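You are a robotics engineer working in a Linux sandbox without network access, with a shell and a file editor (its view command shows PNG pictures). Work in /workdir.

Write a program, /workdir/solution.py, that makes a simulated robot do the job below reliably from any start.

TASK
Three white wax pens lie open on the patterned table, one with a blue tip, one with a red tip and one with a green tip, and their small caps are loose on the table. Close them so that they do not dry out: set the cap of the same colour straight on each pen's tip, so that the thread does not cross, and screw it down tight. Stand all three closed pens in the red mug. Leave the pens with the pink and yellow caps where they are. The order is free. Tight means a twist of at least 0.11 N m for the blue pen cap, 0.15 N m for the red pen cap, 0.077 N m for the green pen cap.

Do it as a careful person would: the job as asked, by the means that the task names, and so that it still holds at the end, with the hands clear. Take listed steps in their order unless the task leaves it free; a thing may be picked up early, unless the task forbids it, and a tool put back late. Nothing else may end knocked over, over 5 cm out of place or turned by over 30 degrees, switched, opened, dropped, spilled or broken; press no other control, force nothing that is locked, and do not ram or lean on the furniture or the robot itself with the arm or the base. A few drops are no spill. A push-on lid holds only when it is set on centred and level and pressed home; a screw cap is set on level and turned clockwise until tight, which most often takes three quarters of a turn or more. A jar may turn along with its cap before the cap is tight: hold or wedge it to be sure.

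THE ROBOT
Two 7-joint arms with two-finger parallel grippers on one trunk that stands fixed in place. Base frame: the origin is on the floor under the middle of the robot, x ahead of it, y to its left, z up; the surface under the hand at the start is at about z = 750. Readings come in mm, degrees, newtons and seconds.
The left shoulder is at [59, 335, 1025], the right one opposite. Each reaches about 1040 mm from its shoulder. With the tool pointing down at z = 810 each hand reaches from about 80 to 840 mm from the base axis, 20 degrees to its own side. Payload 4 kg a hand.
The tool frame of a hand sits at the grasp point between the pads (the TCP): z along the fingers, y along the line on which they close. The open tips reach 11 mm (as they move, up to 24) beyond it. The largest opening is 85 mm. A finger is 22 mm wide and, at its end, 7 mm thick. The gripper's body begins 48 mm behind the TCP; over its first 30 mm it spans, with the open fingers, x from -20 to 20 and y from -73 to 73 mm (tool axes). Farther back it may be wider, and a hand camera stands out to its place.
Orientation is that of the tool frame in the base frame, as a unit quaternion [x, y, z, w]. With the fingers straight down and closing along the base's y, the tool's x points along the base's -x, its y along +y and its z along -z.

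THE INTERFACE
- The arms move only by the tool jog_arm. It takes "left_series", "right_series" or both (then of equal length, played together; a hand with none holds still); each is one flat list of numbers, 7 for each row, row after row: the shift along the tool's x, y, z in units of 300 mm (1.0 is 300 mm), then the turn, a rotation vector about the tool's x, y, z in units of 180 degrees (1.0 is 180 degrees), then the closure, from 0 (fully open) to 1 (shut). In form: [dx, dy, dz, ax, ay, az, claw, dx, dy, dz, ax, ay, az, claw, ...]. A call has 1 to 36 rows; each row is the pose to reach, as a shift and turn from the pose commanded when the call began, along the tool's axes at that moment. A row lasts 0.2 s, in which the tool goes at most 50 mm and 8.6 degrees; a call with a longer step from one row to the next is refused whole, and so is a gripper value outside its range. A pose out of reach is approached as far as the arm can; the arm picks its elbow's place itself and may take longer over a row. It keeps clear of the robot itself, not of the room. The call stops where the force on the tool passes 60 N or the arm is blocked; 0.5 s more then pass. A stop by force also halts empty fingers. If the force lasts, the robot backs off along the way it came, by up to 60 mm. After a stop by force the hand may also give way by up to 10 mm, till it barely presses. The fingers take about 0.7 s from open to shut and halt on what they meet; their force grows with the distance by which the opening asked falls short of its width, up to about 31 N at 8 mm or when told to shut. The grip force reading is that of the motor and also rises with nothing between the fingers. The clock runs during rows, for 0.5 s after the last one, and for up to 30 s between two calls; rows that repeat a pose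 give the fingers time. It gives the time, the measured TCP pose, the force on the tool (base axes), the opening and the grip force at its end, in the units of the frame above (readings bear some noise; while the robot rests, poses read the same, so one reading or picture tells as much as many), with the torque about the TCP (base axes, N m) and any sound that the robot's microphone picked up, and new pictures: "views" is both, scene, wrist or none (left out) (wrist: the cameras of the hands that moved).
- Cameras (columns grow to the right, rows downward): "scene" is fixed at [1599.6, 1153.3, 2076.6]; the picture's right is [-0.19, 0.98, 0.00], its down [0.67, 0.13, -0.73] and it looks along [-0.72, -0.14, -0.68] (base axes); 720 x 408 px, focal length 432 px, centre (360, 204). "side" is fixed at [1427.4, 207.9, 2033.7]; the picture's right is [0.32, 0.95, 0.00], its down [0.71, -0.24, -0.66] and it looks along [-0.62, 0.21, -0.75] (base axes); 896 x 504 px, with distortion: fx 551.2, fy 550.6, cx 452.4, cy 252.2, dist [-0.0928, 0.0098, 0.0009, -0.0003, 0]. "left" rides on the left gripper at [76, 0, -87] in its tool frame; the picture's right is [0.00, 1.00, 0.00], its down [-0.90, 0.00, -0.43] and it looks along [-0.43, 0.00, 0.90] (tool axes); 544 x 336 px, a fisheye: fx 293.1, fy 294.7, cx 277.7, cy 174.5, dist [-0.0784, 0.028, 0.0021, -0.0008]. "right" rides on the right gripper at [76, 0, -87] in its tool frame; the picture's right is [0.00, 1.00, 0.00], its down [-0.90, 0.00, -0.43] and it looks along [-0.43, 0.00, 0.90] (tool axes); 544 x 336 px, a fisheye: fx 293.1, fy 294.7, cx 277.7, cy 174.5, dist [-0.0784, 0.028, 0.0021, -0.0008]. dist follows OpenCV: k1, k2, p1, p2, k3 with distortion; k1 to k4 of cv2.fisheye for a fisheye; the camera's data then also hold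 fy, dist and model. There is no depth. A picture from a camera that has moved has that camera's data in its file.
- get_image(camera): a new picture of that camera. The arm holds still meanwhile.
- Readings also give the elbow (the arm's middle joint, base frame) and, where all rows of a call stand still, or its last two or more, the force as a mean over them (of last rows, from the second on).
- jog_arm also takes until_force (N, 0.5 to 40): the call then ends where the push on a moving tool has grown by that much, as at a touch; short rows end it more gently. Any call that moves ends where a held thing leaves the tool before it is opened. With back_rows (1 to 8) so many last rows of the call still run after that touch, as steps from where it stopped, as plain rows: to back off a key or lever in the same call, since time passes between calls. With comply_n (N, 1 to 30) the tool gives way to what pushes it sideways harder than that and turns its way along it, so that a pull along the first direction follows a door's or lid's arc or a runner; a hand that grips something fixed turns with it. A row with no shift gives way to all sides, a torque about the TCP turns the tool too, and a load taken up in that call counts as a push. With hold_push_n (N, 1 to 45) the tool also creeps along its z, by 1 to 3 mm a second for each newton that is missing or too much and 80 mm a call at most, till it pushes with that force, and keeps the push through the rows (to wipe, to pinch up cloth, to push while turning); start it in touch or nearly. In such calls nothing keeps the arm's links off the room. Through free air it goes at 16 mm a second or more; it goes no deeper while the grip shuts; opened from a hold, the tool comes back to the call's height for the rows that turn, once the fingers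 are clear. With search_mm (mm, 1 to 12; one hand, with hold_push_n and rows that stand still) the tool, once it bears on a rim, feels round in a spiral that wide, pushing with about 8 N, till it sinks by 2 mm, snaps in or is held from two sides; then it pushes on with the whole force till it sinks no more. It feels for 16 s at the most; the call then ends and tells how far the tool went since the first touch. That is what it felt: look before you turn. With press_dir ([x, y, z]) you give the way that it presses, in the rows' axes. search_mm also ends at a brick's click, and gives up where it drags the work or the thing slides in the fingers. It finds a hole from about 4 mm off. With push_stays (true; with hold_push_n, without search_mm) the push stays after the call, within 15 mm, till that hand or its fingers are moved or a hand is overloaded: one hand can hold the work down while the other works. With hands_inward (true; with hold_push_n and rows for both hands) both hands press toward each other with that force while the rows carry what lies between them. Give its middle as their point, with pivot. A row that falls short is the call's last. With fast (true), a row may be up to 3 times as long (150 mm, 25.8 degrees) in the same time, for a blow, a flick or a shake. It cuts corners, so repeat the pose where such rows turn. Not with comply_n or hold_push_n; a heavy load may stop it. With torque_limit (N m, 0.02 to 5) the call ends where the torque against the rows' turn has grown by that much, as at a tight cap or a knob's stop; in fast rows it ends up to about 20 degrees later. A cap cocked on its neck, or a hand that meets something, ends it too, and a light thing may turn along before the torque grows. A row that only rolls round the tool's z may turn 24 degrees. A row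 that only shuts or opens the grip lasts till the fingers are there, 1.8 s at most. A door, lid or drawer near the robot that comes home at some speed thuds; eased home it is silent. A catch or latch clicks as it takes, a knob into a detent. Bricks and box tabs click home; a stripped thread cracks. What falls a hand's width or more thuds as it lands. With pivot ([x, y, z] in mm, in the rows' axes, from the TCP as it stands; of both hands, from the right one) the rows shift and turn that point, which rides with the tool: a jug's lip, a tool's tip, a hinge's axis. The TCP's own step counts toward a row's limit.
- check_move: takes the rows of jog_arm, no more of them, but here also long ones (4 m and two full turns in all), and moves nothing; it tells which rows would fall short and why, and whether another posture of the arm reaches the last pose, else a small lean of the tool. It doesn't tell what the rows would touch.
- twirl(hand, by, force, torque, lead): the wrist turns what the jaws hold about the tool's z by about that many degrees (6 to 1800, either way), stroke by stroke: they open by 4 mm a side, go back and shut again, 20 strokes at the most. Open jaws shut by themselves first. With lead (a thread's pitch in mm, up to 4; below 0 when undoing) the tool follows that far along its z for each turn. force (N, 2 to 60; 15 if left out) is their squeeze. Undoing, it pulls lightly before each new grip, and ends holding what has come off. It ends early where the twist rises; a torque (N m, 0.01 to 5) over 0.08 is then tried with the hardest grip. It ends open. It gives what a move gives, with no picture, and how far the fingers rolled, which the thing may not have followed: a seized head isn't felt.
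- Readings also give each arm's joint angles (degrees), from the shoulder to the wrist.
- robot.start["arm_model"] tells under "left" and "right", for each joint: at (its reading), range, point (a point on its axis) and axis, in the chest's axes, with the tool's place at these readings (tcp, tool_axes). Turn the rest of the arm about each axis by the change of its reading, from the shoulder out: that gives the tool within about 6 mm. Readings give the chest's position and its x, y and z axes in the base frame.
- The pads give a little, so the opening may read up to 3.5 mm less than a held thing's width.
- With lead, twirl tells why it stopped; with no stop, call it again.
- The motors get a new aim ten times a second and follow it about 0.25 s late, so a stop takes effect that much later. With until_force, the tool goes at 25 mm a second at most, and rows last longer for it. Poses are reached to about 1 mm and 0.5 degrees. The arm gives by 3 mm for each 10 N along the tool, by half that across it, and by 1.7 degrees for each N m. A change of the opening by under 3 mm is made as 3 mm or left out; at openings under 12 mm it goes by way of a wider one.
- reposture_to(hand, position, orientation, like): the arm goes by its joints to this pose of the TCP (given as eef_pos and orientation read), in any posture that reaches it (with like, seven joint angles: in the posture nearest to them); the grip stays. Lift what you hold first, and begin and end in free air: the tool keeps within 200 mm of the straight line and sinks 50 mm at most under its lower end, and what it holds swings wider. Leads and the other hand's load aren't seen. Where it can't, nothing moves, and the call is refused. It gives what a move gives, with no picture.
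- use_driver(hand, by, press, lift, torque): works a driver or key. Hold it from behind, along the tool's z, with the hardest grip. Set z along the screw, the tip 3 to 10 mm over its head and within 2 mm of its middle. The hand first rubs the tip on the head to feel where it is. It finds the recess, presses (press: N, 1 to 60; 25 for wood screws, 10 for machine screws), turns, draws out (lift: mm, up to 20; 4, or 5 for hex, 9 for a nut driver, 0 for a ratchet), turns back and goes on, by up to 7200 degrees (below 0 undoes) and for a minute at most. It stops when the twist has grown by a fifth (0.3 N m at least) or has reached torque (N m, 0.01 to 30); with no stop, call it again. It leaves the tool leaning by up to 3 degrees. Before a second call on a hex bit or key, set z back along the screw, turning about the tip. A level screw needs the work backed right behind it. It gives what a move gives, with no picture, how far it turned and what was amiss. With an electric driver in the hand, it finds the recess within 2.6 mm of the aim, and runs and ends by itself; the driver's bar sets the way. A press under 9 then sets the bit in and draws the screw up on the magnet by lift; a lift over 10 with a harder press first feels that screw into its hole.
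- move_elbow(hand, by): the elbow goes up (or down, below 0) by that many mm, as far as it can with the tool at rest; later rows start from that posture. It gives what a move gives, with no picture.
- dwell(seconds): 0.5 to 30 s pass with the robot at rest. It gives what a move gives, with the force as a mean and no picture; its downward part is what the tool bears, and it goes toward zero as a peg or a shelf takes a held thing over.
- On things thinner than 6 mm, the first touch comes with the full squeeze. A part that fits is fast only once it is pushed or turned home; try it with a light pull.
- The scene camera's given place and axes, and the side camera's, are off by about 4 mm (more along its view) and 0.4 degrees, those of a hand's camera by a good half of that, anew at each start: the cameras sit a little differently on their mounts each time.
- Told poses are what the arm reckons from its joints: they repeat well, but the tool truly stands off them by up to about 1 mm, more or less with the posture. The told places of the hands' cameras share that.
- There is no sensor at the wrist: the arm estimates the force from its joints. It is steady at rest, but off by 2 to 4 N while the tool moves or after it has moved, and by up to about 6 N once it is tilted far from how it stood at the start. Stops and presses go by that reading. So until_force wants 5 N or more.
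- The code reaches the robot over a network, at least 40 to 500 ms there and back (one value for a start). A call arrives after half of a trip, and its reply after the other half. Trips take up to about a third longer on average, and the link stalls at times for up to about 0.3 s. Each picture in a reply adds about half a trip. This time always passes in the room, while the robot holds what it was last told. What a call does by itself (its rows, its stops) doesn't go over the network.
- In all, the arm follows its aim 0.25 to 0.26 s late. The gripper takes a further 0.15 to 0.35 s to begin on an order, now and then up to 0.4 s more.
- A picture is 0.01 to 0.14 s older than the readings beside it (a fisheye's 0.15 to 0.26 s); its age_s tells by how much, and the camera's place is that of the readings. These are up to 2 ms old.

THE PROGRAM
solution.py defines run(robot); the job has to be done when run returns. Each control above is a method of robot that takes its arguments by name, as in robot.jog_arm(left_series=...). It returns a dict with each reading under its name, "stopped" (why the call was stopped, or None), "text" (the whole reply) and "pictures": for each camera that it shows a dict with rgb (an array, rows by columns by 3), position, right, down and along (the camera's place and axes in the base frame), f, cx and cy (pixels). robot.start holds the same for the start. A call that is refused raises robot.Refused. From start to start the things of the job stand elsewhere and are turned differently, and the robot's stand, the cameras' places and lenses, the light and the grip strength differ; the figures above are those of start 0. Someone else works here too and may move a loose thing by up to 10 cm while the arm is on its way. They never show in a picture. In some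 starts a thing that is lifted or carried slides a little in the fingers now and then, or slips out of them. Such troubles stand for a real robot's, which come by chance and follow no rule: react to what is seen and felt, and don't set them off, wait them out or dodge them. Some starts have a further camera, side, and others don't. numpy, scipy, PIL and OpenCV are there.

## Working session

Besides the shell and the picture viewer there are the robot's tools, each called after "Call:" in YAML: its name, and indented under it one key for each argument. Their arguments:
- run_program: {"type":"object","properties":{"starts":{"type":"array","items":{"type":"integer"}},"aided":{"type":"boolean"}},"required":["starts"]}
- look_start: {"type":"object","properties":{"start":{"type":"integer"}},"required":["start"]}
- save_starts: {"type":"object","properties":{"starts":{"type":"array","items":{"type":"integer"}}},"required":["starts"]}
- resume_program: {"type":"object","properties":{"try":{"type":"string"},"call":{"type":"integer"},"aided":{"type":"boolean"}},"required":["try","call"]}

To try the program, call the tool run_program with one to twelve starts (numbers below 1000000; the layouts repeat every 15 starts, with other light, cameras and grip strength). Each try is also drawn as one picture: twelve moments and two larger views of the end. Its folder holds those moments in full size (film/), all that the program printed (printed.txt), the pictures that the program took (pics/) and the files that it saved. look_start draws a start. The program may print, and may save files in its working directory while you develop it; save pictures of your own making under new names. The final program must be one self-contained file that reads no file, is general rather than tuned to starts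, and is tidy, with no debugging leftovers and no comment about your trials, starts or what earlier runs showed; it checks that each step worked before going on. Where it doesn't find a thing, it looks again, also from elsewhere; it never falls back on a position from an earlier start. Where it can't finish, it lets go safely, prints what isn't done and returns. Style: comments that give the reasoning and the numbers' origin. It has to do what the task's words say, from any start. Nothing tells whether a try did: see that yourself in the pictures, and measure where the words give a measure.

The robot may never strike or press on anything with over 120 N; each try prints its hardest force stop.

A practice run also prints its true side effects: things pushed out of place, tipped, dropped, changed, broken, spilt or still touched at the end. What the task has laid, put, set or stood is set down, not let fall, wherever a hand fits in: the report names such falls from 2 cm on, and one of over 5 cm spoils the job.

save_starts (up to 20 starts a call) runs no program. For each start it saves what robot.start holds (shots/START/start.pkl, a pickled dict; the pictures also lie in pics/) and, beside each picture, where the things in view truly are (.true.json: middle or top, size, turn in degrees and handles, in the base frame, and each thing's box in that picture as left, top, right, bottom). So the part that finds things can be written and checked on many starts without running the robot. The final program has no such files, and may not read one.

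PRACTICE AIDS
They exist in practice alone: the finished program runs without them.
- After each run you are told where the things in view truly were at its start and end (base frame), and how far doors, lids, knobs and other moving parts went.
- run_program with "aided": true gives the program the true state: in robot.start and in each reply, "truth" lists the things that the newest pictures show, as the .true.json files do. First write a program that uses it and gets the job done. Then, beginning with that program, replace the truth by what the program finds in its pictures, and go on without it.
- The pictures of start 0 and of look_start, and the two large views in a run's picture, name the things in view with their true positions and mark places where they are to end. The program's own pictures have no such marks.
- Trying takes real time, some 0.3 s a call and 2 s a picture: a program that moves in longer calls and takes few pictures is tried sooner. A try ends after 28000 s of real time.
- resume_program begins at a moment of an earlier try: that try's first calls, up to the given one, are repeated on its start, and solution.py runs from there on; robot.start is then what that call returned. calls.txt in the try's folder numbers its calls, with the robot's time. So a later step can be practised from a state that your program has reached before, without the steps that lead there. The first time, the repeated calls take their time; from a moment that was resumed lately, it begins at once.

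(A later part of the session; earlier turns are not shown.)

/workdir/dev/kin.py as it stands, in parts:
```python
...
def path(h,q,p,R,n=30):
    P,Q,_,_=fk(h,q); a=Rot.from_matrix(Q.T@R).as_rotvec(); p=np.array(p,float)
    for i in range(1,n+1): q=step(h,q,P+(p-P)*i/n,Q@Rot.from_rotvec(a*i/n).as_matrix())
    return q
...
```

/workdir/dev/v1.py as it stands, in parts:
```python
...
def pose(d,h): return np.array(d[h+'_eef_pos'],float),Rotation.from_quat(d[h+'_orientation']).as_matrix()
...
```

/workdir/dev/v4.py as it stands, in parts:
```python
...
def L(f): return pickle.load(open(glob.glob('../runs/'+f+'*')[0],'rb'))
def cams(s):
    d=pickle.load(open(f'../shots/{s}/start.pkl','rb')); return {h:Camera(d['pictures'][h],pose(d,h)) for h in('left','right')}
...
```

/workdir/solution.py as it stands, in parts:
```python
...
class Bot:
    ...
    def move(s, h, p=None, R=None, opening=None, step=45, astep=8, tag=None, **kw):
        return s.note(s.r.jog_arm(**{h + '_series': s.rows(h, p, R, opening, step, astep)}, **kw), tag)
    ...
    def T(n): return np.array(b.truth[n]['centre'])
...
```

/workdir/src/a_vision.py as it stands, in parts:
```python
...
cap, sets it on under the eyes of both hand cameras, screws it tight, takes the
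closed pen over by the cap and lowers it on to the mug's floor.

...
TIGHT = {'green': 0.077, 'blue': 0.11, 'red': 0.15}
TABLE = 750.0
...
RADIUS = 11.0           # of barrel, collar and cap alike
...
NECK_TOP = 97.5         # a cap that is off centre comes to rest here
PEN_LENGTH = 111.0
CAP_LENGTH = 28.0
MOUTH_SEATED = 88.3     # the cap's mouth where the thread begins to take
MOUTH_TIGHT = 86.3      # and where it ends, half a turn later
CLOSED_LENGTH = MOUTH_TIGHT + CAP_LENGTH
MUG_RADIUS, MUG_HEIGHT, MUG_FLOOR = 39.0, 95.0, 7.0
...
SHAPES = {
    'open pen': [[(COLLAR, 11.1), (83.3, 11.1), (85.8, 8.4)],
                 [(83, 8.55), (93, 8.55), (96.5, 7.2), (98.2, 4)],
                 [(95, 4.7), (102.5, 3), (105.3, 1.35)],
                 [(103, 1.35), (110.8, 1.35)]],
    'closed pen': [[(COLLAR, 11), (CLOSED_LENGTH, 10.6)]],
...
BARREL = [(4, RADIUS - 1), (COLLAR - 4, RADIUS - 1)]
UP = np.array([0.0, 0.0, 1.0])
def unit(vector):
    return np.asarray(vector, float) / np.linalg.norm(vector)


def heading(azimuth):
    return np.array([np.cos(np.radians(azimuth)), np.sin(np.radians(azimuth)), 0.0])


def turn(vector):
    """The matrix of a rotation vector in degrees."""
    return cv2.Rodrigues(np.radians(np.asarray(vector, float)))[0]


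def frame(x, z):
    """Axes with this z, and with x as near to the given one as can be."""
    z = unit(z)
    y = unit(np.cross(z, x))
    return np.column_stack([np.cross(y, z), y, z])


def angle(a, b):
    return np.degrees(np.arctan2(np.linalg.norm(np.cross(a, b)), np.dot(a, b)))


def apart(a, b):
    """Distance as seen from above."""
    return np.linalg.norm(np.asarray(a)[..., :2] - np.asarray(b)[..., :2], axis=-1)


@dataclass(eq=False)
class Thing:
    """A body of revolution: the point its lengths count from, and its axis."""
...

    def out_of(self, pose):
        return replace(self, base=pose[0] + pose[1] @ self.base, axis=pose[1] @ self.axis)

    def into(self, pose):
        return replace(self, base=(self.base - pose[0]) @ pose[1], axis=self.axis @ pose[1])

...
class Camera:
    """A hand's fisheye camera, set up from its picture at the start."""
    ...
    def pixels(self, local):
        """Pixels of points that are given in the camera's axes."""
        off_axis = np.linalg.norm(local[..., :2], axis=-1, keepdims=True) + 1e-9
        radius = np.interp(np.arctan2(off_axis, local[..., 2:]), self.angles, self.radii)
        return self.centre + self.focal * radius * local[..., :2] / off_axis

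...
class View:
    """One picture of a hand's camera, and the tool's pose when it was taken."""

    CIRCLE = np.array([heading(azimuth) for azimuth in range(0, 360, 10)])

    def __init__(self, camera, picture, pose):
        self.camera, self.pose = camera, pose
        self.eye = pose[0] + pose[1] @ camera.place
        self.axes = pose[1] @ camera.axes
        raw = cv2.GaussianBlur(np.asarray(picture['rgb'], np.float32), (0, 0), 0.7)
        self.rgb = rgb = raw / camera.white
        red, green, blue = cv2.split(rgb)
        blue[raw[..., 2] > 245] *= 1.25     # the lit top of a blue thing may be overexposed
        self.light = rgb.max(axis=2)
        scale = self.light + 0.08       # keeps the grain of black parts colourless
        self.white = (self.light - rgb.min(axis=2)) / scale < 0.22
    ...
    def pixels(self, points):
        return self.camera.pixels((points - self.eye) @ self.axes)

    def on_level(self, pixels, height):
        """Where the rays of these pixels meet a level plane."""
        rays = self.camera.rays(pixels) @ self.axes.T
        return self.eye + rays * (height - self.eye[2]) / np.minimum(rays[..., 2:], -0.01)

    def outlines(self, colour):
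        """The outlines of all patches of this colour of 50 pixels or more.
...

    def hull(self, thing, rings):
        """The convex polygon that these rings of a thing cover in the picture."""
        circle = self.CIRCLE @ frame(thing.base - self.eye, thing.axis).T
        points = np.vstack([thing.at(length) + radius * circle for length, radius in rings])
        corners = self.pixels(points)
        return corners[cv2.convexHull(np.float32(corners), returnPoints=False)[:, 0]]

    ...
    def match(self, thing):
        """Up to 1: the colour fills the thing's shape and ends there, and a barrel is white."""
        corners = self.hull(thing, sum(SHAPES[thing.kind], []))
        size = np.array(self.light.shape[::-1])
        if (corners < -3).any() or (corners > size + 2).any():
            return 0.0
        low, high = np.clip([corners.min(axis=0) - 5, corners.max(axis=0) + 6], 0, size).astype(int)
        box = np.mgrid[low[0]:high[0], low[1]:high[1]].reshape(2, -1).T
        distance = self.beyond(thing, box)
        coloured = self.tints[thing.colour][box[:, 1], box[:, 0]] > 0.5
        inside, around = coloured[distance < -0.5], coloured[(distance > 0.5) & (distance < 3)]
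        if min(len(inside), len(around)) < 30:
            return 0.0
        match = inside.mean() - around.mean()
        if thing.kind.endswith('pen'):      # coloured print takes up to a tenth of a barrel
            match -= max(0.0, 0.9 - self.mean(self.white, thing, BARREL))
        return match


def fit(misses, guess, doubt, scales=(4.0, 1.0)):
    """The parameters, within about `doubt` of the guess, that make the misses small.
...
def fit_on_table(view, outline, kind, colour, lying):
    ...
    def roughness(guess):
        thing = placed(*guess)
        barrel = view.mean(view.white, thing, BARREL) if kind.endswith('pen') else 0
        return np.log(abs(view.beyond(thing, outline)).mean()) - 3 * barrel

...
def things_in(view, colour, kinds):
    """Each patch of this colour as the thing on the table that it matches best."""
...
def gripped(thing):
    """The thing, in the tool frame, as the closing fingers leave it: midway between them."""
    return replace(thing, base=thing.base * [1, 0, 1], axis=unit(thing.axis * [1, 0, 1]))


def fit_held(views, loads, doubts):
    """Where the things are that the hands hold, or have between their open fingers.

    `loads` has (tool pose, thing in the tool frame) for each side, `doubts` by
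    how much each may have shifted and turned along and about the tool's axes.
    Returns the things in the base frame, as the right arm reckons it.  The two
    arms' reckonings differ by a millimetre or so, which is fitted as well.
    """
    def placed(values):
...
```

View /workdir/v/b.png

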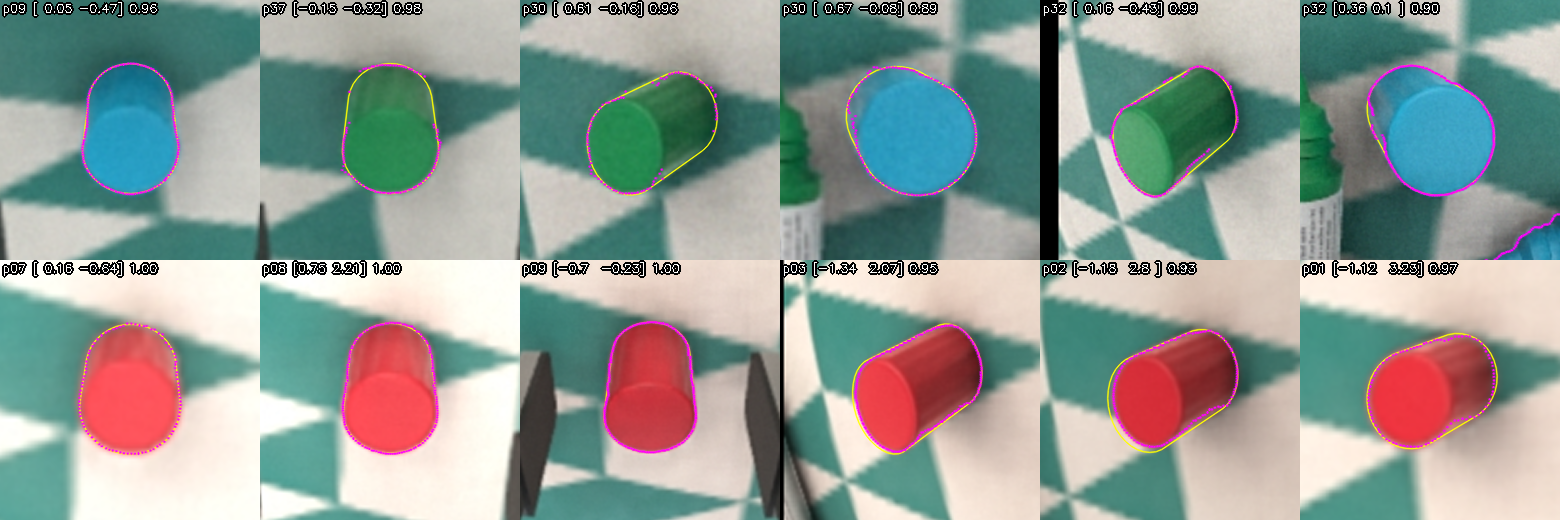

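```bash
cd /workdir/dev; cat > v7.py <<'E'
exec(open('v4.py').read().split("D=[4")[0])
from scipy.optimize import least_squares
import copy
def ortho(v,rgb,c,k=1.5,n=330):
    X,Y=np.meshgrid(np.arange(-n,n,1/k),np.arange(-n,n,1/k)); P=np.stack([X+c[0],Y+c[1],0*X+750],-1); uv=v.pixels(P).astype(np.float32)
    return cv2.remap(np.ascontiguousarray(rgb[:,:,0]),uv,None,cv2.INTER_LINEAR),uv,cv2.erode(cv2.remap(np.uint8(v.light>.33),uv,None,cv2.INTER_NEAREST),np.ones((25,25)))
for s,h,fs in((0,'left',['002_start0/p01','002_start0/p02','002_start0/p03','002_start0/p05']),(0,'right',['002_start0/p07','002_start0/p10','002_start0/p11','002_start0/p12']),(7,'left',['010_start7/p29','010_start7/p30','010_start7/p32','010_start7/p34','010_start7/p59','010_start7/p01']),(7,'right',['010_start7/p08','010_start7/p09','010_start7/p10','010_start7/p36','010_start7/p37'])):
    ds=[pickle.load(open(f'../shots/{s}/start.pkl','rb'))]+[L(f) for f in fs]; cam=cams(s)[h]
    print([(d['pictures'][h]['f'],d['pictures'][h]['cx']) for d in ds])
    V=[View(cam,d['pictures'][h],pose(d,h)) for d in ds]; O=[ortho(v,d['pictures'][h]['rgb'],V[1].pose[0]) for v,d in zip(V,ds)]; M=[]
    for i in range(len(V)):
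        for j in range(i):
            p=cv2.goodFeaturesToTrack(O[i][0],150,.05,15,mask=O[i][2]&O[j][2])
            if p is None: continue
            q,st,er=cv2.calcOpticalFlowPyrLK(O[i][0],O[j][0],p,None,winSize=(25,25),maxLevel=1); k=st[:,0]>0
            M.append((i,j,cv2.remap(O[i][1],p[k],None,1)[:,0],cv2.remap(O[j][1],q[k],None,1)[:,0]))
    def res(x):
        c=copy.copy(cam); c.place=cam.place+cam.axes@x[:3]; c.axes=cam.axes@turn(x[3:6]); c.focal=cam.focal*(1+x[6]/100); c.radii=cam.radii+x[7]/100*cam.angles**3
        W=[]
        for v in V: w=copy.copy(v); w.camera=c; w.eye=v.pose[0]+v.pose[1]@c.place; w.axes=v.pose[1]@c.axes; W.append(w)
        return np.r_[np.concatenate([(W[i].on_level(a,750)-W[j].on_level(b,750))[:,:2].ravel() for i,j,a,b in M]),x[:3]*.3]
    r=least_squares(res,np.zeros(8),loss='cauchy'); print(s,h,r.x,np.median(abs(res(0*r.x))),np.median(abs(r.fun)),len(r.fun),pickle.load(open('mounts.pkl','rb'))[s,h][:3])
E
python3 v7.py
```

```text
[(293.1, 277.7), (293.1, 277.7), (293.1, 277.7), (293.1, 277.7), (293.1, 277.7)]
0 left [1560.42   -0.02   -5.76   -0.28    0.57   -1.21   -0.82    0.56] 3.083501142749185 2.225939751170756 2145 [-1.25  0.99 -0.27]
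[(293.1, 277.7), (293.1, 277.7), (293.1, 277.7), (293.1, 277.7), (293.1, 277.7)]
0 right [510.99  -0.4   -0.07   0.09   0.12   0.02   0.14  -0.21] 1.187630021539519 0.8903085473391457 2083 [ 3.07 -1.82  0.01]
[(293.1, 277.7), (293.1, 277.7), (293.1, 277.7), (293.1, 277.7), (293.1, 277.7), (293.1, 277.7), (293.1, 277.7)]
7 left [ 0.95 -0.1   0.1   0.14 -0.09  0.07 -0.03  0.11] 1.0000405268810937 0.537462677115883 3809 [ 2.49 -2.27  1.91]
[(293.1, 277.7), (293.1, 277.7), (293.1, 277.7), (293.1, 277.7), (293.1, 277.7), (293.1, 277.7)]
7 right [-1.47  1.12 -0.93  0.1  -0.15  0.06  0.31 -0.08] 0.6874736780861213 0.47094867536952734 2489 [-0.81  0.33 -0.8 ]
```

```bash
cd /workdir/src; python3 - <<'E'
s=open('a_vision.py').read()
s=s.replace('''    def out_of(self, pose):''','''    def points(self, rings):
        """Points all round these rings (length, radius)."""
        circle = CIRCLE @ frame(np.eye(3)[abs(self.axis).argmin()], self.axis).T
        return np.vstack([self.at(length) + radius * circle for length, radius in rings])

    def out_of(self, pose):''')
s=s.replace('''    CIRCLE = np.array([heading(azimuth) for azimuth in range(0, 360, 10)])

''','')
s=s.replace('''@dataclass(eq=False)
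class Thing''','''CIRCLE = np.array([heading(azimuth) for azimuth in range(0, 360, 10)])


@dataclass(eq=False)
class Thing''')
a=s.index("    def hull(self"); b=s.index("        size = np.array(self.light.shape")
s=s[:a]+'''    def hull(self, points):
        """The convex polygon that these points span in the picture."""
        corners = self.pixels(points)
        return corners[cv2.convexHull(np.float32(corners), returnPoints=False)[:, 0]]

    def outside(self, points, pixels):
        """How far each pixel lies outside that polygon (inside: below 0)."""
        corners = self.hull(points)
        sides = np.roll(corners, -1, axis=0) - corners
        normals = sides[:, ::-1] * [1, -1] / (np.linalg.norm(sides, axis=1, keepdims=True) + 1e-9)
        return (pixels @ normals.T - (corners * normals).sum(axis=1)).max(axis=1)

    def mean(self, image, points):
        """The mean of an image over that polygon."""
        area = np.zeros(image.shape, np.uint8)
        cv2.fillConvexPoly(area, np.int32(self.hull(points).round()), 1)
        return image[area > 0].mean() if area.any() else 0.0

    def beyond(self, thing, pixels):
        """How far each pixel lies outside the thing's coloured part."""
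        pieces = SHAPES[thing.kind]
        distance = np.min([self.outside(thing.points(rings), pixels) for rings in pieces], axis=0)
        # The first ring of a pen or mug bounds something white, the barrel or
        # the inside, which hides the colour when it faces the camera.
        first, second = (thing.at(length) for length, _ in pieces[0][:2])
        if thing.kind != 'cap' and (self.eye - first) @ (first - second) > 0:
            distance = np.maximum(distance, -self.outside(thing.points(pieces[0][:1]), pixels))
        return distance

    def match(self, thing):
        """Up to 1: the colour fills the thing's shape and ends there, and a barrel is white."""
        corners = self.hull(thing.points(sum(SHAPES[thing.kind], [])))
'''+s[b:]
s=s.replace("self.mean(self.white, thing, BARREL)","self.mean(self.white, thing.points(BARREL))").replace("view.mean(view.white, thing, BARREL)","view.mean(view.white, thing.points(BARREL))")
a=s.index("def fit_held(")
s=s[:a]+'''# By how much a thing may have shifted along, and turned about, the tool's axes:
# between shut fingers it can only slide in their plane.
HELD = (4, 0.5, 3, 0.5, 2.5, 0.5)
LOOSE = (3, 3, 3, 4, 4, 4)


def fit_held(views, loads):
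    """Where the things are that the hands have between their fingers.

    `loads` has, by side: the tool's pose, the thing in the tool frame as last
    known, and HELD or LOOSE.  The result has the things in their tool frames,
    and the left arm's error in position as against the right one's.  A camera
    that sees both things fixes how they stand to each other across its view,
    whatever the arms' errors are.
    """
    def placed(values):
        things = {}
        for (side, (_, thing, _)), change in zip(loads.items(), values[5:].reshape(-1, 6)):
            length = CAP_LENGTH / 2 if thing.kind == 'cap' else MOUTH_SEATED
            axis = turn(change[3:]) @ thing.axis
            things[side] = replace(thing, base=thing.at(length) + change[:3] - length * axis, axis=axis)
        return things

    def seen_from(viewer, values):
        errors = {'left': values[:3], 'right': 0}
        return [thing.out_of((loads[side][0][0] + errors[side] - errors[viewer], loads[side][0][1]))
                for side, thing in placed(values).items()]

    def beyond(viewer, values, pixels):
        # Blur makes a camera's outlines a fraction of a pixel too fat or too lean.
        fat = values[3 if viewer == 'left' else 4]
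        return np.min([views[viewer].beyond(thing, pixels) for thing in seen_from(viewer, values)], axis=0) - fat

    doubt = np.concatenate([(1.5, 1.5, 1.5, 0.3, 0.3), *(doubt for _, _, doubt in loads.values())])
    guess = np.zeros(len(doubt))
    near = {}
    for viewer, view in views.items():
        pixels = np.vstack([np.zeros((0, 2)), *view.outlines(loads[viewer][1].colour)])
        near[viewer] = pixels[beyond(viewer, guess, pixels) < 35]
        if viewer == 'left' and 'right' in loads:
            # An outline that runs along a finger in front of the cap is not the cap's.
            position, axes = loads['right'][0]
            facing = unit(view.eye - position) @ axes[:, 1]
            if abs(facing) > 0.7:
                finger = np.array(list(itertools.product((-14, 14), np.sign(facing) * np.array([11, 18]), (-20, 25))))
                near[viewer] = near[viewer][view.outside(position + finger @ axes.T, near[viewer]) > 0]
    values = fit(lambda values: np.concatenate([beyond(viewer, values, near[viewer]) for viewer in views]),
                 guess, doubt, (10, 3, 1))
    things = placed(values)
    for index, thing in enumerate(things.values()):     # the share of it that shows its colour
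        thing.match = max(view.mean(view.tints[thing.colour] > 0.5,
                                    seen_from(viewer, values)[index].points(SHAPES[thing.kind][:2][-1]))
                          for viewer, view in views.items())
    return things, values[:3]
'''
open('a_vision.py','w').write(s)
E
cat > b_arms.py <<'E'
from a_vision import *  #DBG


# ---------------------------------------------------------------------- moving

class Trouble(Exception):
    """A step did not work out; the job goes on from what the hands still hold."""


class Arm:
    """One arm with its gripper and camera."""

    WRIST = 310.0       # from the TCP back to the wrist's centre, by the arm model
    REACH = 712.0       # from shoulder to wrist; the stretched arm spans 735

    def __init__(self, rig, side):
        self.rig, self.side = rig, side
        self.sign = 1 if side == 'left' else -1
        self.model = {key: np.array(value, float) for key, value in rig.readings['arm_model'][side].items()}
        self.chest = np.array(rig.readings['chest position']), np.array(rig.readings['chest axes']).T
        self.shoulder = self.chest[0] + self.chest[1] @ self.model['point'][1]
        self.camera = Camera(rig.readings['pictures'][side], self.pose)
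        self.claw = 0.0
        self.load = None        # the held thing, in the tool frame

    @property
    def pose(self):
        readings = self.rig.readings
        return (np.array(readings[self.side + '_eef_pos'], float),
                Rotation.from_quat(readings[self.side + '_orientation']).as_matrix())

    @property
    def joints(self):
        return np.array(self.rig.readings[self.side + '_joint angles'], float)

    @property
    def opening(self):
        return self.rig.readings[self.side + '_opening']

    def reaches(self, position, axes):
        return 300 < np.linalg.norm(position - self.WRIST * axes[:, 2] - self.shoulder) < self.REACH

    def tool_at(self, joints):
        """The tool's pose at these joint angles."""
        shift, axes = self.chest
        for point, axis, change in zip(self.model['point'], self.model['axis'], joints - self.model['at']):
            turned = axes @ turn(axis * change)
            shift, axes = shift + (axes - turned) @ point, turned
        return shift + axes @ self.model['tcp'], axes @ self.model['tool_axes'].T

    def posture(self, position, axes):
        """Joint angles for a pose: elbow up and a little out, no joint near its end."""
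        low, high = self.model['range'].T.copy()
        low[[1, 5]] = -20       # of two mirrored shoulders or wrists, always the same one

        def costs(joints):
            at, turned = self.tool_at(joints)
            cramped = np.maximum(0, np.maximum(low + 22 - joints, joints - high + 22))
            return np.concatenate([at - position, 200 * (turned - axes).ravel(),
                                   0.2 * cramped, [0.05 * (joints[2] + 25)]])

        solutions = [least_squares(costs, [0, 45, -25, 80, 10, 60, roll], max_nfev=60) for roll in (-110, 0, 110)]
        return min(solutions, key=lambda one: one.cost + 0.01 * abs(one.x[6] - self.joints[6])).x

    def swing(self, position, axes):
        """Go through free air to a pose, in a posture that leaves room for the next moves."""
        self.rig.call('reposture_to', hand=self.side, position=[float(value) for value in position],
                      orientation=Rotation.from_matrix(axes).as_quat().tolist(),
                      like=self.posture(position, axes).tolist())

    def follow(self, poses, **options):
        """Pass through these poses, a row each.  Tells whether a touch ended the move."""
        start, axes = self.pose
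        rows = [[*(position - start) @ axes / 300, *Rotation.from_matrix(axes.T @ turned).as_rotvec() / np.pi]
                for position, turned in poses]
        return self.play(rows, **options)

    def play(self, rows, **options):
        # The arm lags by 0.25 s and a picture by as much again, so the last row is held.
        series = [float(value) for row in rows + 2 * rows[-1:] for value in (*row, self.claw)]
        stopped = self.rig.call('jog_arm', **{self.side + '_series': series}, **options)['stopped']
        if stopped and 'until_force' not in options:
            raise Trouble(f'the {self.side} arm was stopped: {stopped}')
        return bool(stopped)

    def line(self, position, axes=None, step=35, **options):
        """Go straight to a pose, by `step` mm and 8 degrees a row at most."""
        start, now = self.pose
        rotation = np.degrees(Rotation.from_matrix(now.T @ (now if axes is None else axes)).as_rotvec())
        count = min(34, 1 + int(max(np.linalg.norm(position - start) / step, np.linalg.norm(rotation) / 8)))
        return self.follow([(start + share * (position - start), now @ turn(share * rotation))
                            for share in np.arange(1, count + 1) / count], **options)

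    def rise(self, height):
        position, axes = self.pose
        if position[2] < height - 5:
            # Straight up where the reach allows, else back along the fingers.
            way = UP if self.reaches(position + (height - position[2]) * UP, axes) else -axes[:, 2]
            self.line(position + (height - position[2]) * way / max(way[2], 0.6))

    def open(self, width):
        self.load, self.claw = None, 1 - width / 85
        if abs(self.opening - width) > 2:
            self.play([[0] * 6])

    def grip(self, thing):
        """Shut the fingers on a thing, which is given in the base frame."""
        self.claw = 1.0
        self.play([[0] * 6])
        if abs(self.opening - 2 * RADIUS) > 2.5:
            width = self.opening
            self.open(OPEN)
            raise Trouble(f'the fingers shut to {width:.0f} mm, not on the {thing.colour} {thing.kind}')
        self.load = gripped(thing.into(self.pose))

    def view(self):
        return View(self.camera, self.rig.call('get_image', camera=self.side)['pictures'][self.side], self.pose)


class Rig:
    """The robot: its two arms, and its newest readings."""

    def __init__(self, robot):
        self.robot, self.readings = robot, dict(robot.start)
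        self.left, self.right = Arm(self, 'left'), Arm(self, 'right')
        self.last_known = {}        # by (colour, kind): where to begin looking for a thing

    def call(self, tool, **arguments):
        try:
            reply = getattr(self.robot, tool)(**arguments)
        except self.robot.Refused as refusal:
            raise Trouble(f'{tool} was refused: {refusal}') from refusal
        before = {arm: arm.pose[0] for arm in (self.left, self.right)}
        self.readings.update(reply)
        lost = []
        for arm in before:
            if arm.load and arm.opening < 12:
                self.last_known[arm.load.colour, arm.load.kind] = arm.pose[0]
                lost.append(f'the {arm.load.colour} {arm.load.kind} slipped out of the {arm.side} hand')
                arm.load = None
        if lost:
            raise Trouble(' and '.join(lost))
        return reply
E
cat > c_job.py <<'E'
from b_arms import *  #DBG


# -------------------------------------------------------------------- planning

OPEN = 40.0             # opening for an approach: 9 mm to spare on each side
TIPS = 23.5             # shut on a pen, the fingers end this far beyond the TCP
TRAVEL = 945.0          # TCP height at which the tips pass 50 mm over pens in the mug
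LOOKOUT = 1010.0        # the same for a hanging pen, less 25; also the height for searching
MIDDLE = np.array([480.0, 60.0, 880.0])     # where both arms work at ease
BARREL_GRIP = 42.0      # from here the left camera sees the pen up to 20 mm past its tip
CAP_GRIP = 33.0         # tool z of a held cap's mouth: its last 10 mm stay in sight

# The hand as balls (x, y, z, radius) in the tool frame, from the robot's
# description: fingers at the approach opening, knuckles, body, wrist, camera.
HAND = np.array([(x, side * y, z, radius) for side in (1, -1) for x, y, z, radius in (
    (6, 23, 17, 6), (-6, 23, 17, 6), (0, 24, 0, 12), (0, 32, -25, 16), (0, 50, -60, 20), (0, 0, -65, 22),
    (0, 0, -110, 42), (0, 0, -170, 45), (0, 0, -240, 48), (0, 0, -310, 50), (78, 8, -96, 24))], float)


def down(azimuth, pitch=0.0, roll=0.0):
    """Fingers down with the tool's x at this azimuth, then leant toward it and across it."""
    return frame(heading(azimuth), -UP) @ turn([roll, 0, 0]) @ turn([0, pitch, 0])


def azimuth_of(vector):
    return np.degrees(np.arctan2(vector[1], vector[0]))


def posts(thing):
    """A thing as upright cylinders (x, y, top, radius)."""
    if thing.kind == 'mug':     # as tall as the pens that may stand in it
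        return [(*thing.base[:2], TABLE + MUG_FLOOR + CLOSED_LENGTH, MUG_RADIUS)]
    length = CAP_LENGTH if thing.kind == 'cap' else CLOSED_LENGTH
    return [(*(thing.at(along) + RADIUS * UP), RADIUS + 2) for along in np.linspace(RADIUS, length - RADIUS, 7)]


def room(balls, obstacles):
    """The narrowest gap between any of these balls and any of these posts."""
    if not obstacles:
        return np.inf
    obstacles = np.array(obstacles)
    beside = apart(balls[:, None], obstacles) - obstacles[:, 3]
    above = balls[:, None, 2] - obstacles[:, 2]
    return (np.hypot(np.maximum(beside, 0), np.maximum(above, 0)) - balls[:, 3:]).min()


def crowding(pose, obstacles):
    """A cost, to be weighed against degrees of lean, for coming near other things."""
    gap = room(np.column_stack([pose[0] + HAND[:, :3] @ pose[1].T, HAND[:, 3]]), obstacles)
    return 0.3 * max(0.0, 40 - gap) + 8 * max(0.0, 6 - gap)


def grasps(thing, pitches):
    """Ways to take a thing from the table across its axis, as (lean, tool pose)."""
    if thing.lying:
        # The camera goes to the side of a pen's tip or a cap's mouth.
        azimuths = [azimuth_of(-thing.axis if thing.kind == 'cap' else thing.axis)]
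    else:
        azimuths = range(0, 360, 15)
    for azimuth, pitch, roll in itertools.product(azimuths, pitches, (0, 7, -7, 14, -14) if thing.lying else (0,)):
        axes = down(azimuth, pitch, roll)
        if thing.kind == 'cap' and not thing.lying and not pitch:
            point, depth = thing.base, CAP_GRIP
        else:
            point = thing.at(CAP_LENGTH / 2 if thing.kind == 'cap' else BARREL_GRIP if thing.lying else 65)
            # As deep as leaves the tips' lowest corner 3 mm over the table while the thing lies.
            lean = abs(axes[2])
            depth = TIPS - (RADIUS - 3 - 8 * lean[0] - 18 * lean[1]) / lean[2]
            if depth > TIPS - 2.5:
                continue
        yield abs(pitch) + 2 * abs(roll), (point - depth * axes[:, 2], axes)


def backed_off(pose, height):
    """The pose drawn back along the fingers up to this height."""
    position, axes = pose
    return position + (height - position[2]) * axes[:, 2] / axes[2, 2], axes


# --------------------------------------------------------------------- the job

class Job(Rig):
    # The left hand holds a pen level-handed, its x up and its fingers to the right.
    LEVEL = frame(UP, heading(265))
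    TUMBLE = 50     # a thing taken at this pitch is put down at 40 the other way: a quarter turn

    def __init__(self, robot):
        super().__init__(robot)
        self.seen = {}          # by (colour, kind): the things known to be on the table
        self.mistakes = []      # things that a closer look did not bear out
        self.stage = dict.fromkeys(TIGHT, 'open')       # then 'capped', 'tight', 'in the mug'
        for arm in (self.left, self.right):
            self.take_in(View(arm.camera, robot.start['pictures'][arm.side], arm.pose))

    # Finding things

    def take_in(self, view):
        """Note what a view shows on the table, and return that by (colour, kind)."""
        found = {}
        held = [(arm.load.colour, arm.load.kind) for arm in (self.left, self.right) if arm.load]
        for colour, stage in self.stage.items():
            kinds = {'open': ['open pen', 'cap'], 'in the mug': []}.get(stage, ['closed pen'])
            things = things_in(view, colour, kinds + ['mug'] * (colour == 'red'))
            for thing in sorted(things, key=lambda thing: thing.kind != 'mug'):
                key = colour, thing.kind
                thing.match -= self.doubt(view, thing)
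                if key in held or thing.match < (0.7 if thing.kind == 'mug' else 0.8):
                    continue
                if key not in found or thing.match > found[key].match:
                    found[key] = thing
                    # Near its old place it is the same thing, perhaps moved; else the better match wins.
                    old = self.seen.get(key)
                    if not old or apart(old.base, thing.base) < 150 or thing.match > old.match:
                        self.seen[key] = thing
        return found

    def doubt(self, view, thing):
        """By how much a match counts less: in a flat view, after a mistake, or at the mug's handle."""
        doubt = 0.004 * max(0.0, angle(view.eye - thing.base, UP) - 35)
        doubt += 0.04 * sum(wrong.kind == thing.kind and apart(wrong.base, thing.base) < 30 for wrong in self.mistakes)
        mug = self.seen.get(('red', 'mug'))
        if mug and thing.colour == 'red' and thing.kind != 'mug':
            patch = view.pixels(thing.points(SHAPES[thing.kind][0]).mean(axis=0))
            doubt += 0.12 * (apart(view.on_level(patch, TABLE + 70), mug.base) < 80)
        return doubt

    def find(self, colour, kind):
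        """A thing where it was last seen; else search the table from above, near places first."""
        key = colour, kind
        near = self.last_known.get(key, MIDDLE + [100, 0, 0])
        spots = sorted(itertools.product((380, 520, 660), (0, 160, -160, 340, -340)), key=lambda spot: apart(spot, near))
        for count, (x, y) in enumerate(spots):
            if key in self.seen:
                break
            arm = self.left if not self.left.load and (y > 0 or y == 0 and kind.endswith('pen')) else self.right
            # Changing headings take the fingers, and the mug, out of the line of sight.
            azimuth = 180 + arm.sign * (15, 60)[count % 2]
            poses = [(np.array([x, y, LOOKOUT]), down(azimuth, -pitch)) for pitch in (0, 15)]
            pose = next((pose for pose in poses if arm.reaches(*pose)), None)
            if pose and not (self.left.load and y > 200):
                self.travel(arm, pose)
                self.take_in(arm.view())
        if key not in self.seen:
            raise Trouble(f'the {colour} {kind} is nowhere to be seen')
        return self.seen[key]

    def look_again(self, arm, thing):
        """The thing as the arm's camera shows it now: someone may have moved it."""
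        key = thing.colour, thing.kind
        del self.seen[key]
        self.last_known[key] = thing.base
        if key not in self.take_in(arm.view()):
            self.mistakes.append(thing)
            raise Trouble(f'the {thing.colour} {thing.kind} is not where it was seen')
        return self.seen[key]

    def obstacles(self, arm, but=None):
        other = self.other(arm)
        things = [post for thing in self.seen.values() if thing is not but for post in posts(thing)]
        return things + [(*other.pose[0][:2], 2000, 80)] * bool(other.load)

    # Getting about

    def other(self, arm):
        return self.right if arm is self.left else self.left

    def rest(self, arm, out=330.0):
        """Take an empty hand up and out to its own side, where it overlooks the near table."""
        position = np.array([390.0, arm.sign * out, LOOKOUT])
        if np.linalg.norm(arm.pose[0] - position) > 20:
            arm.rise(TRAVEL)
            arm.swing(position, down(180 + arm.sign * 10))

    def travel(self, arm, pose):
        """Swing to a pose above the things on the table, the other hand giving way first."""
        other = self.other(arm)
        wrist = pose[0] - Arm.WRIST * pose[1][:, 2]
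        out = max(other.sign * pose[0][1], other.sign * wrist[1]) + 230     # two cameras' reach, and 30
        if other.sign * other.pose[0][1] < out - 10:
            if other.load:
                other.line(other.pose[0] * [1, 0, 1] + [0, other.sign * min(out, 480), 0])
            else:
                self.rest(other, max(out, 330))
        arm.rise(min(TRAVEL, pose[0][2]))
        arm.swing(*pose)

    # Picking up and putting down

    def choose_grasp(self, arm, thing, pitches):
        obstacles = self.obstacles(arm, but=thing)
        options = [(lean + crowding(pose, obstacles) + 0.01 * angle(pose[1][:, 0], arm.pose[1][:, 0]), pose)
                   for lean, pose in grasps(thing, pitches)
                   if arm.reaches(*pose) and arm.reaches(*backed_off(pose, TRAVEL))]
        return min(options, key=lambda option: option[0])[1] if options else None

    def pick_up(self, thing, ways):
        """Take a thing from the table, looking at it again from high up and from close by.

        `ways` gives for a thing the (arm, pitches) to try, best first.  Returns the arm.
        """
        def choose():
            for arm, pitches in ways(thing):
                pose = self.choose_grasp(arm, thing, pitches)
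                if pose:
                    return arm, pose
            raise Trouble(f'the {thing.colour} {thing.kind} is out of reach')

        def on_the_way(arm, pose):
            position, axes = arm.pose
            return (np.linalg.norm(((pose[0] - position) @ axes)[:2]) < 30
                    and Rotation.from_matrix(axes.T @ pose[1]).magnitude() < np.radians(20))

        for _ in range(7):
            arm, pose = choose()
            if not on_the_way(arm, pose):
                self.travel(arm, backed_off(pose, TRAVEL))
            elif np.linalg.norm(pose[0] - arm.pose[0]) > 80:
                arm.open(OPEN)
                arm.line(pose[0] - 55 * pose[1][:, 2], pose[1])
            else:
                break
            thing = self.look_again(arm, thing)
        else:
            raise Trouble(f'the looks at the {thing.colour} {thing.kind} do not agree')
        arm.open(OPEN)
        arm.line(pose[0] - 35 * pose[1][:, 2], pose[1])
        if arm.line(*pose, step=5, until_force=10) and np.linalg.norm(pose[0] - arm.pose[0]) > 4:
            raise Trouble(f'the fingers met something above the {thing.colour} {thing.kind}')
        arm.grip(thing)
        del self.seen[thing.colour, thing.kind]
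        arm.rise(max(MIDDLE[2], pose[0][2] + 60))
        return arm

    def check_load(self, arm):
        """See how the thing sits in the fingers now: it may have slid."""
        thing = fit_held({arm.side: arm.view()}, {arm.side: (arm.pose, arm.load, HELD)})[0][arm.side]
        if thing.match > 0.7:
            arm.load = gripped(thing)
        return thing.match > 0.7

    def put_down(self, arm, standing):
        """Stand or lay the held thing on a free spot where both hands reach it."""
        thing = arm.load
        length = CAP_LENGTH if thing.kind == 'cap' else CLOSED_LENGTH
        # The pitch at which its axis is upright, or level.
        pitch = (np.degrees(np.arctan2(thing.axis[2], thing.axis[0])) + (180 if standing else 90)) % 180 - 90
        obstacles = self.obstacles(arm)
        options = []
        for x, y, azimuth in itertools.product(range(0, 121, 40), range(-160, 81, 40), range(0, 360, 30)):
            axes = down(azimuth, pitch)
            middle = np.array([MIDDLE[0] + x, MIDDLE[1] + y, TABLE + (length / 2 if standing else RADIUS)])
            pose = middle - axes @ thing.at(length / 2), axes
            if arm.reaches(*pose) and arm.reaches(pose[0] + 100 * UP, axes):
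                placed = thing.out_of(pose)
                gap = room(np.array(posts(placed)) - [0, 0, RADIUS, 0], obstacles)
                # A lying cap is taken from the side of its top, which should thus face the shoulder.
                askew = angle(placed.axis, arm.shoulder - middle)
                options.append((max(0.0, 50 - gap) + crowding(pose, obstacles) + 0.05 * askew
                                + 0.03 * apart(middle, arm.pose[0]), pose))
        if not options or abs(pitch) > 65:
            raise Trouble(f'there is no way to put the {thing.colour} {thing.kind} down')
        position, axes = min(options, key=lambda option: option[0])[1]
        arm.rise(TRAVEL)
        self.travel(arm, (position + 130 * UP, axes))
        arm.line(position + 20 * UP, axes)
        arm.line(position - 0.5 * UP, axes, step=4, until_force=7)
        self.seen[thing.colour, thing.kind] = replace(thing.out_of((position, axes)), match=0.0)
        arm.open(OPEN)
        arm.line(arm.pose[0] - 45 * axes[:, 2])
        arm.rise(TRAVEL)

    def fetch_pen(self, colour):
        """Bring the pen tip up in the left hand, or lay it where that can be done next."""
        def ways(pen):
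            if not pen.lying:
                return [(self.left, [self.TUMBLE]), (self.right, [self.TUMBLE])]
            return [(self.left, range(0, 33, 4)), (self.left, range(-40, 51, 10)), (self.right, range(-40, 51, 10))]

        arm = self.pick_up(self.find(colour, 'open pen' if self.stage[colour] == 'open' else 'closed pen'), ways)
        if arm is self.right or not self.well_held(arm):
            self.put_down(arm, standing=False)
            return
        cap = self.seen.get((colour, 'cap'))
        aside = np.clip(cap.base[1] + 230, MIDDLE[1], 480) if cap else MIDDLE[1]
        self.travel(arm, (np.array([MIDDLE[0], aside, MIDDLE[2]]), self.LEVEL))

    def fetch_cap(self, colour):
        """Take the cap from above, or put it down a step nearer to standing on its mouth."""
        def ways(cap):
            if cap.axis[2] > 0.5:
                return [(self.right, [0]), (self.right, [15, 30, 45])]
            return [(self.right, [self.TUMBLE])] + [(self.right, range(-40, 41, 10))] * int(cap.lying)

        arm = self.pick_up(self.find(colour, 'cap'), ways)
        if not self.well_held(arm):
            self.put_down(arm, standing=arm.load.axis[2] < -0.68)

    def well_held(self, arm):
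        """Whether the load sits so that the other hand has room and both cameras see the neck."""
        thing = arm.load
        if arm is self.left:
            lean = np.degrees(np.arctan2(thing.axis[2], thing.axis[0]))
            return -12 < lean < 40 and 20 < (np.array([0, 0, 15]) - thing.base) @ thing.axis < 62
        return angle(thing.axis, -UP) < 12 and abs(thing.base[0]) < 8 and TIPS + 4 < thing.base[2] < TIPS + 20

    # Closing a pen

    def sight(self, cap, freedom, arms):
        """The pen in the left hand and the cap at the right one, in the base frame."""
        pen = replace(self.left.load, kind='open pen')
        things, error = fit_held({arm.side: arm.view() for arm in arms},
                                 {'left': (self.left.pose, pen, HELD), 'right': (self.right.pose, cap, freedom)})
        if min(thing.match for thing in things.values()) < 0.6:
            raise Trouble(f'the {pen.colour} pen and its cap are not both in sight')
        for arm in (self.left, self.right):
            if arm.load:
                arm.load = replace(gripped(things[arm.side]), kind=arm.load.kind)
        position, axes = self.left.pose
        return things['left'].out_of((position + error, axes)), things['right'].out_of(self.right.pose)

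    def over_pen(self, pen, mouth, cap, roll=0.0):
        """The right tool's pose that has the cap on the pen's axis, its mouth at this length.

        With no roll, the two cameras look at the neck at right angles to each other.
        """
        axes = frame(self.LEVEL[:, 1], -pen.axis) @ turn([0, 0, roll]) @ frame([1, 0, 0], -cap.axis).T
        return pen.at(mouth) - axes @ cap.base, axes

    def set_cap_on(self, colour):
        """Lower the cap over the neck by sight, and start the thread with a quarter turn."""
        left, right = self.left, self.right
        for arm in (left, right):
            if not (self.check_load(arm) and self.well_held(arm)):
                self.put_down(right, standing=right.load.axis[2] < -0.68)
                if arm is left:
                    self.put_down(left, standing=False)
                return
        start = self.over_pen(left.load.out_of((MIDDLE, self.LEVEL)), PEN_LENGTH + 30, right.load)
        right.rise(start[0][2])
        right.swing(*start)
        if np.linalg.norm(left.pose[0] - MIDDLE) > 3:
            left.line(MIDDLE, self.LEVEL)
        pen = left.load.out_of(left.pose)

        # Stops: over the tip, over the neck, just on it, and down on the thread.
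        # The arms give 0.45 mm per newton, so a cap that is caught on the neck at
        # the third stop bears only 5 N, too little to tip it in the fingers.
        for mouth, play in ((PEN_LENGTH + 7, 4.0), (NECK_TOP + 3.5, 0.6), (NECK_TOP - 3, 1.5), (MOUTH_SEATED - 1, 1.5)):
            for attempt in range(5):
                if attempt >= 2 and mouth < NECK_TOP:
                    self.wiggle()
                right.line(*self.over_pen(pen, mouth, right.load), step=8 if mouth > NECK_TOP else 2)
                pen, cap = self.sight(right.load, HELD, (left, right))
                gap = cap.base - pen.at(mouth)
                high, off = gap @ pen.axis, np.linalg.norm(np.cross(gap, pen.axis))
                print(f'   mouth {mouth}: high {high:.2f} off {off:.2f} tilt {angle(cap.axis, pen.axis):.1f}')  #DBG
                if high < 2.0 and off < play and angle(cap.axis, pen.axis) < 3 + play:
                    break
            else:
                raise Trouble(f'the {colour} cap does not go straight on')

        # Clockwise from above, sinking with the thread.  A quarter turn is half of it.
        right.follow([self.over_pen(pen, MOUTH_SEATED - 1 - roll / 90, right.load, roll) for roll in np.linspace(3, 90, 13)])
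        self.stage[colour] = 'capped'
        left.load = replace(left.load, kind='closed pen')
        right.open(OPEN)

    def sight_closed(self):
        """Bring the open right hand round the cap; tell how far and how crooked the cap is from tight."""
        left, right = self.left, self.right
        centred = Thing('cap', left.load.colour, np.array([0, 0, CAP_GRIP]), -UP)
        # Rolled by a quarter turn, the fingers stand beside the cap for the left camera.
        pose = self.over_pen(left.load.out_of(left.pose), MOUTH_TIGHT, centred, 90)
        right.open(OPEN)
        if np.linalg.norm(right.pose[0] - pose[0]) > 8 or angle(right.pose[1][:, 0], pose[1][:, 0]) > 10:
            if np.linalg.norm(right.pose[0] - pose[0]) < 60:
                right.line(right.pose[0] - 60 * right.pose[1][:, 2])
            right.swing(pose[0] - 60 * pose[1][:, 2], pose[1])
            right.line(*pose, step=15)
        pen, cap = self.sight(centred, LOOSE, (left, right))
        right.line(*self.over_pen(pen, MOUTH_TIGHT, centred, 90))
        print('   closed', (cap.base - pen.base) @ pen.axis, angle(cap.axis, pen.axis))  #DBG
        return pen, (cap.base - pen.base) @ pen.axis - MOUTH_TIGHT, angle(cap.axis, pen.axis)

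    def tighten(self, colour):
        """Screw the cap down until the wrist feels the twist, and see that it sits straight and home."""
        self.sight_closed()
        # Well over the task's twist; if the pads slip before that, just over it.
        for margin in (1.6, 1.2):
            reply = self.call('twirl', hand='right', by=300, force=30, torque=margin * TIGHT[colour], lead=3)
            felt = 'torque' in (reply['stopped'] or '')
            if felt:
                break
        pen, high, crooked = self.sight_closed()
        if not felt or high > 1.2 or crooked > 6:
            raise Trouble(f'the {colour} cap is not tight: {high:.1f} mm high, {crooked:.0f} degrees crooked')
        self.stage[colour] = 'tight'
        self.right.grip(replace(pen, kind='closed pen'))
        self.left.open(60)
        position, axes = self.left.pose
        self.left.line(position - 140 * axes[:, 2])

    # Standing a pen in the mug

    def look_into_mug(self):
        """The mug, and by colour the places of the caps in it, seen slantwise so that its wall shows."""
        mug = self.find('red', 'mug')
        toward = heading(90) if mug.base[1] < -100 else heading(-90)
        position = np.append(mug.base[:2] + 135 * toward[:2], LOOKOUT)
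        while not self.right.reaches(position, down(170)):
            position[0] -= 10
        self.right.rise(LOOKOUT)
        self.travel(self.right, (position, down(170)))
        del self.seen['red', 'mug']
        self.last_known['red', 'mug'] = mug.base
        view = self.right.view()
        mug = self.take_in(view).get(('red', 'mug'))
        if not mug:
            raise Trouble('the mug is not where it was seen')
        caps = {}
        for colour in TIGHT:
            pixels = np.argwhere(view.tints[colour] > 0.5)[:, ::-1]
            spots = view.on_level(pixels, TABLE + MUG_HEIGHT)
            inside = pixels[apart(spots, mug.base) < MUG_RADIUS - 5]
            if len(inside) > 100:       # a fifth of a cap
                caps[colour] = view.on_level(inside.mean(axis=0), TABLE + MUG_HEIGHT + 10)
        print('   in mug', mug.base, {c: p - mug.base for c, p in caps.items()})  #DBG
        return mug, caps

    def stand_in_mug(self, colour):
        """Lower the pen on to the mug's floor, beside the others, and let go."""
        right = self.right
        mug, caps = self.look_into_mug()
        self.check_load(right)

        # Three pens stand 21 mm from the middle and 36 mm apart: 4 mm from the
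        # wall, and with room for fingers that close along the wall.
        def misfit(azimuth):
            gaps = [apart(mug.base + 21 * heading(azimuth), cap) for cap in caps.values()]
            blocked = sum(angle(heading(azimuth), heading(tried)) < 40 for tried in self.blocked)
            return abs(min(gaps, default=0) - 37) + 50 * blocked + 0.001 * abs(azimuth - 150)

        azimuth = min(range(0, 360, 10), key=misfit)
        pen = right.load
        axes = down(azimuth % 180) @ frame([1, 0, 0], -pen.axis).T

        def pose(out, height):
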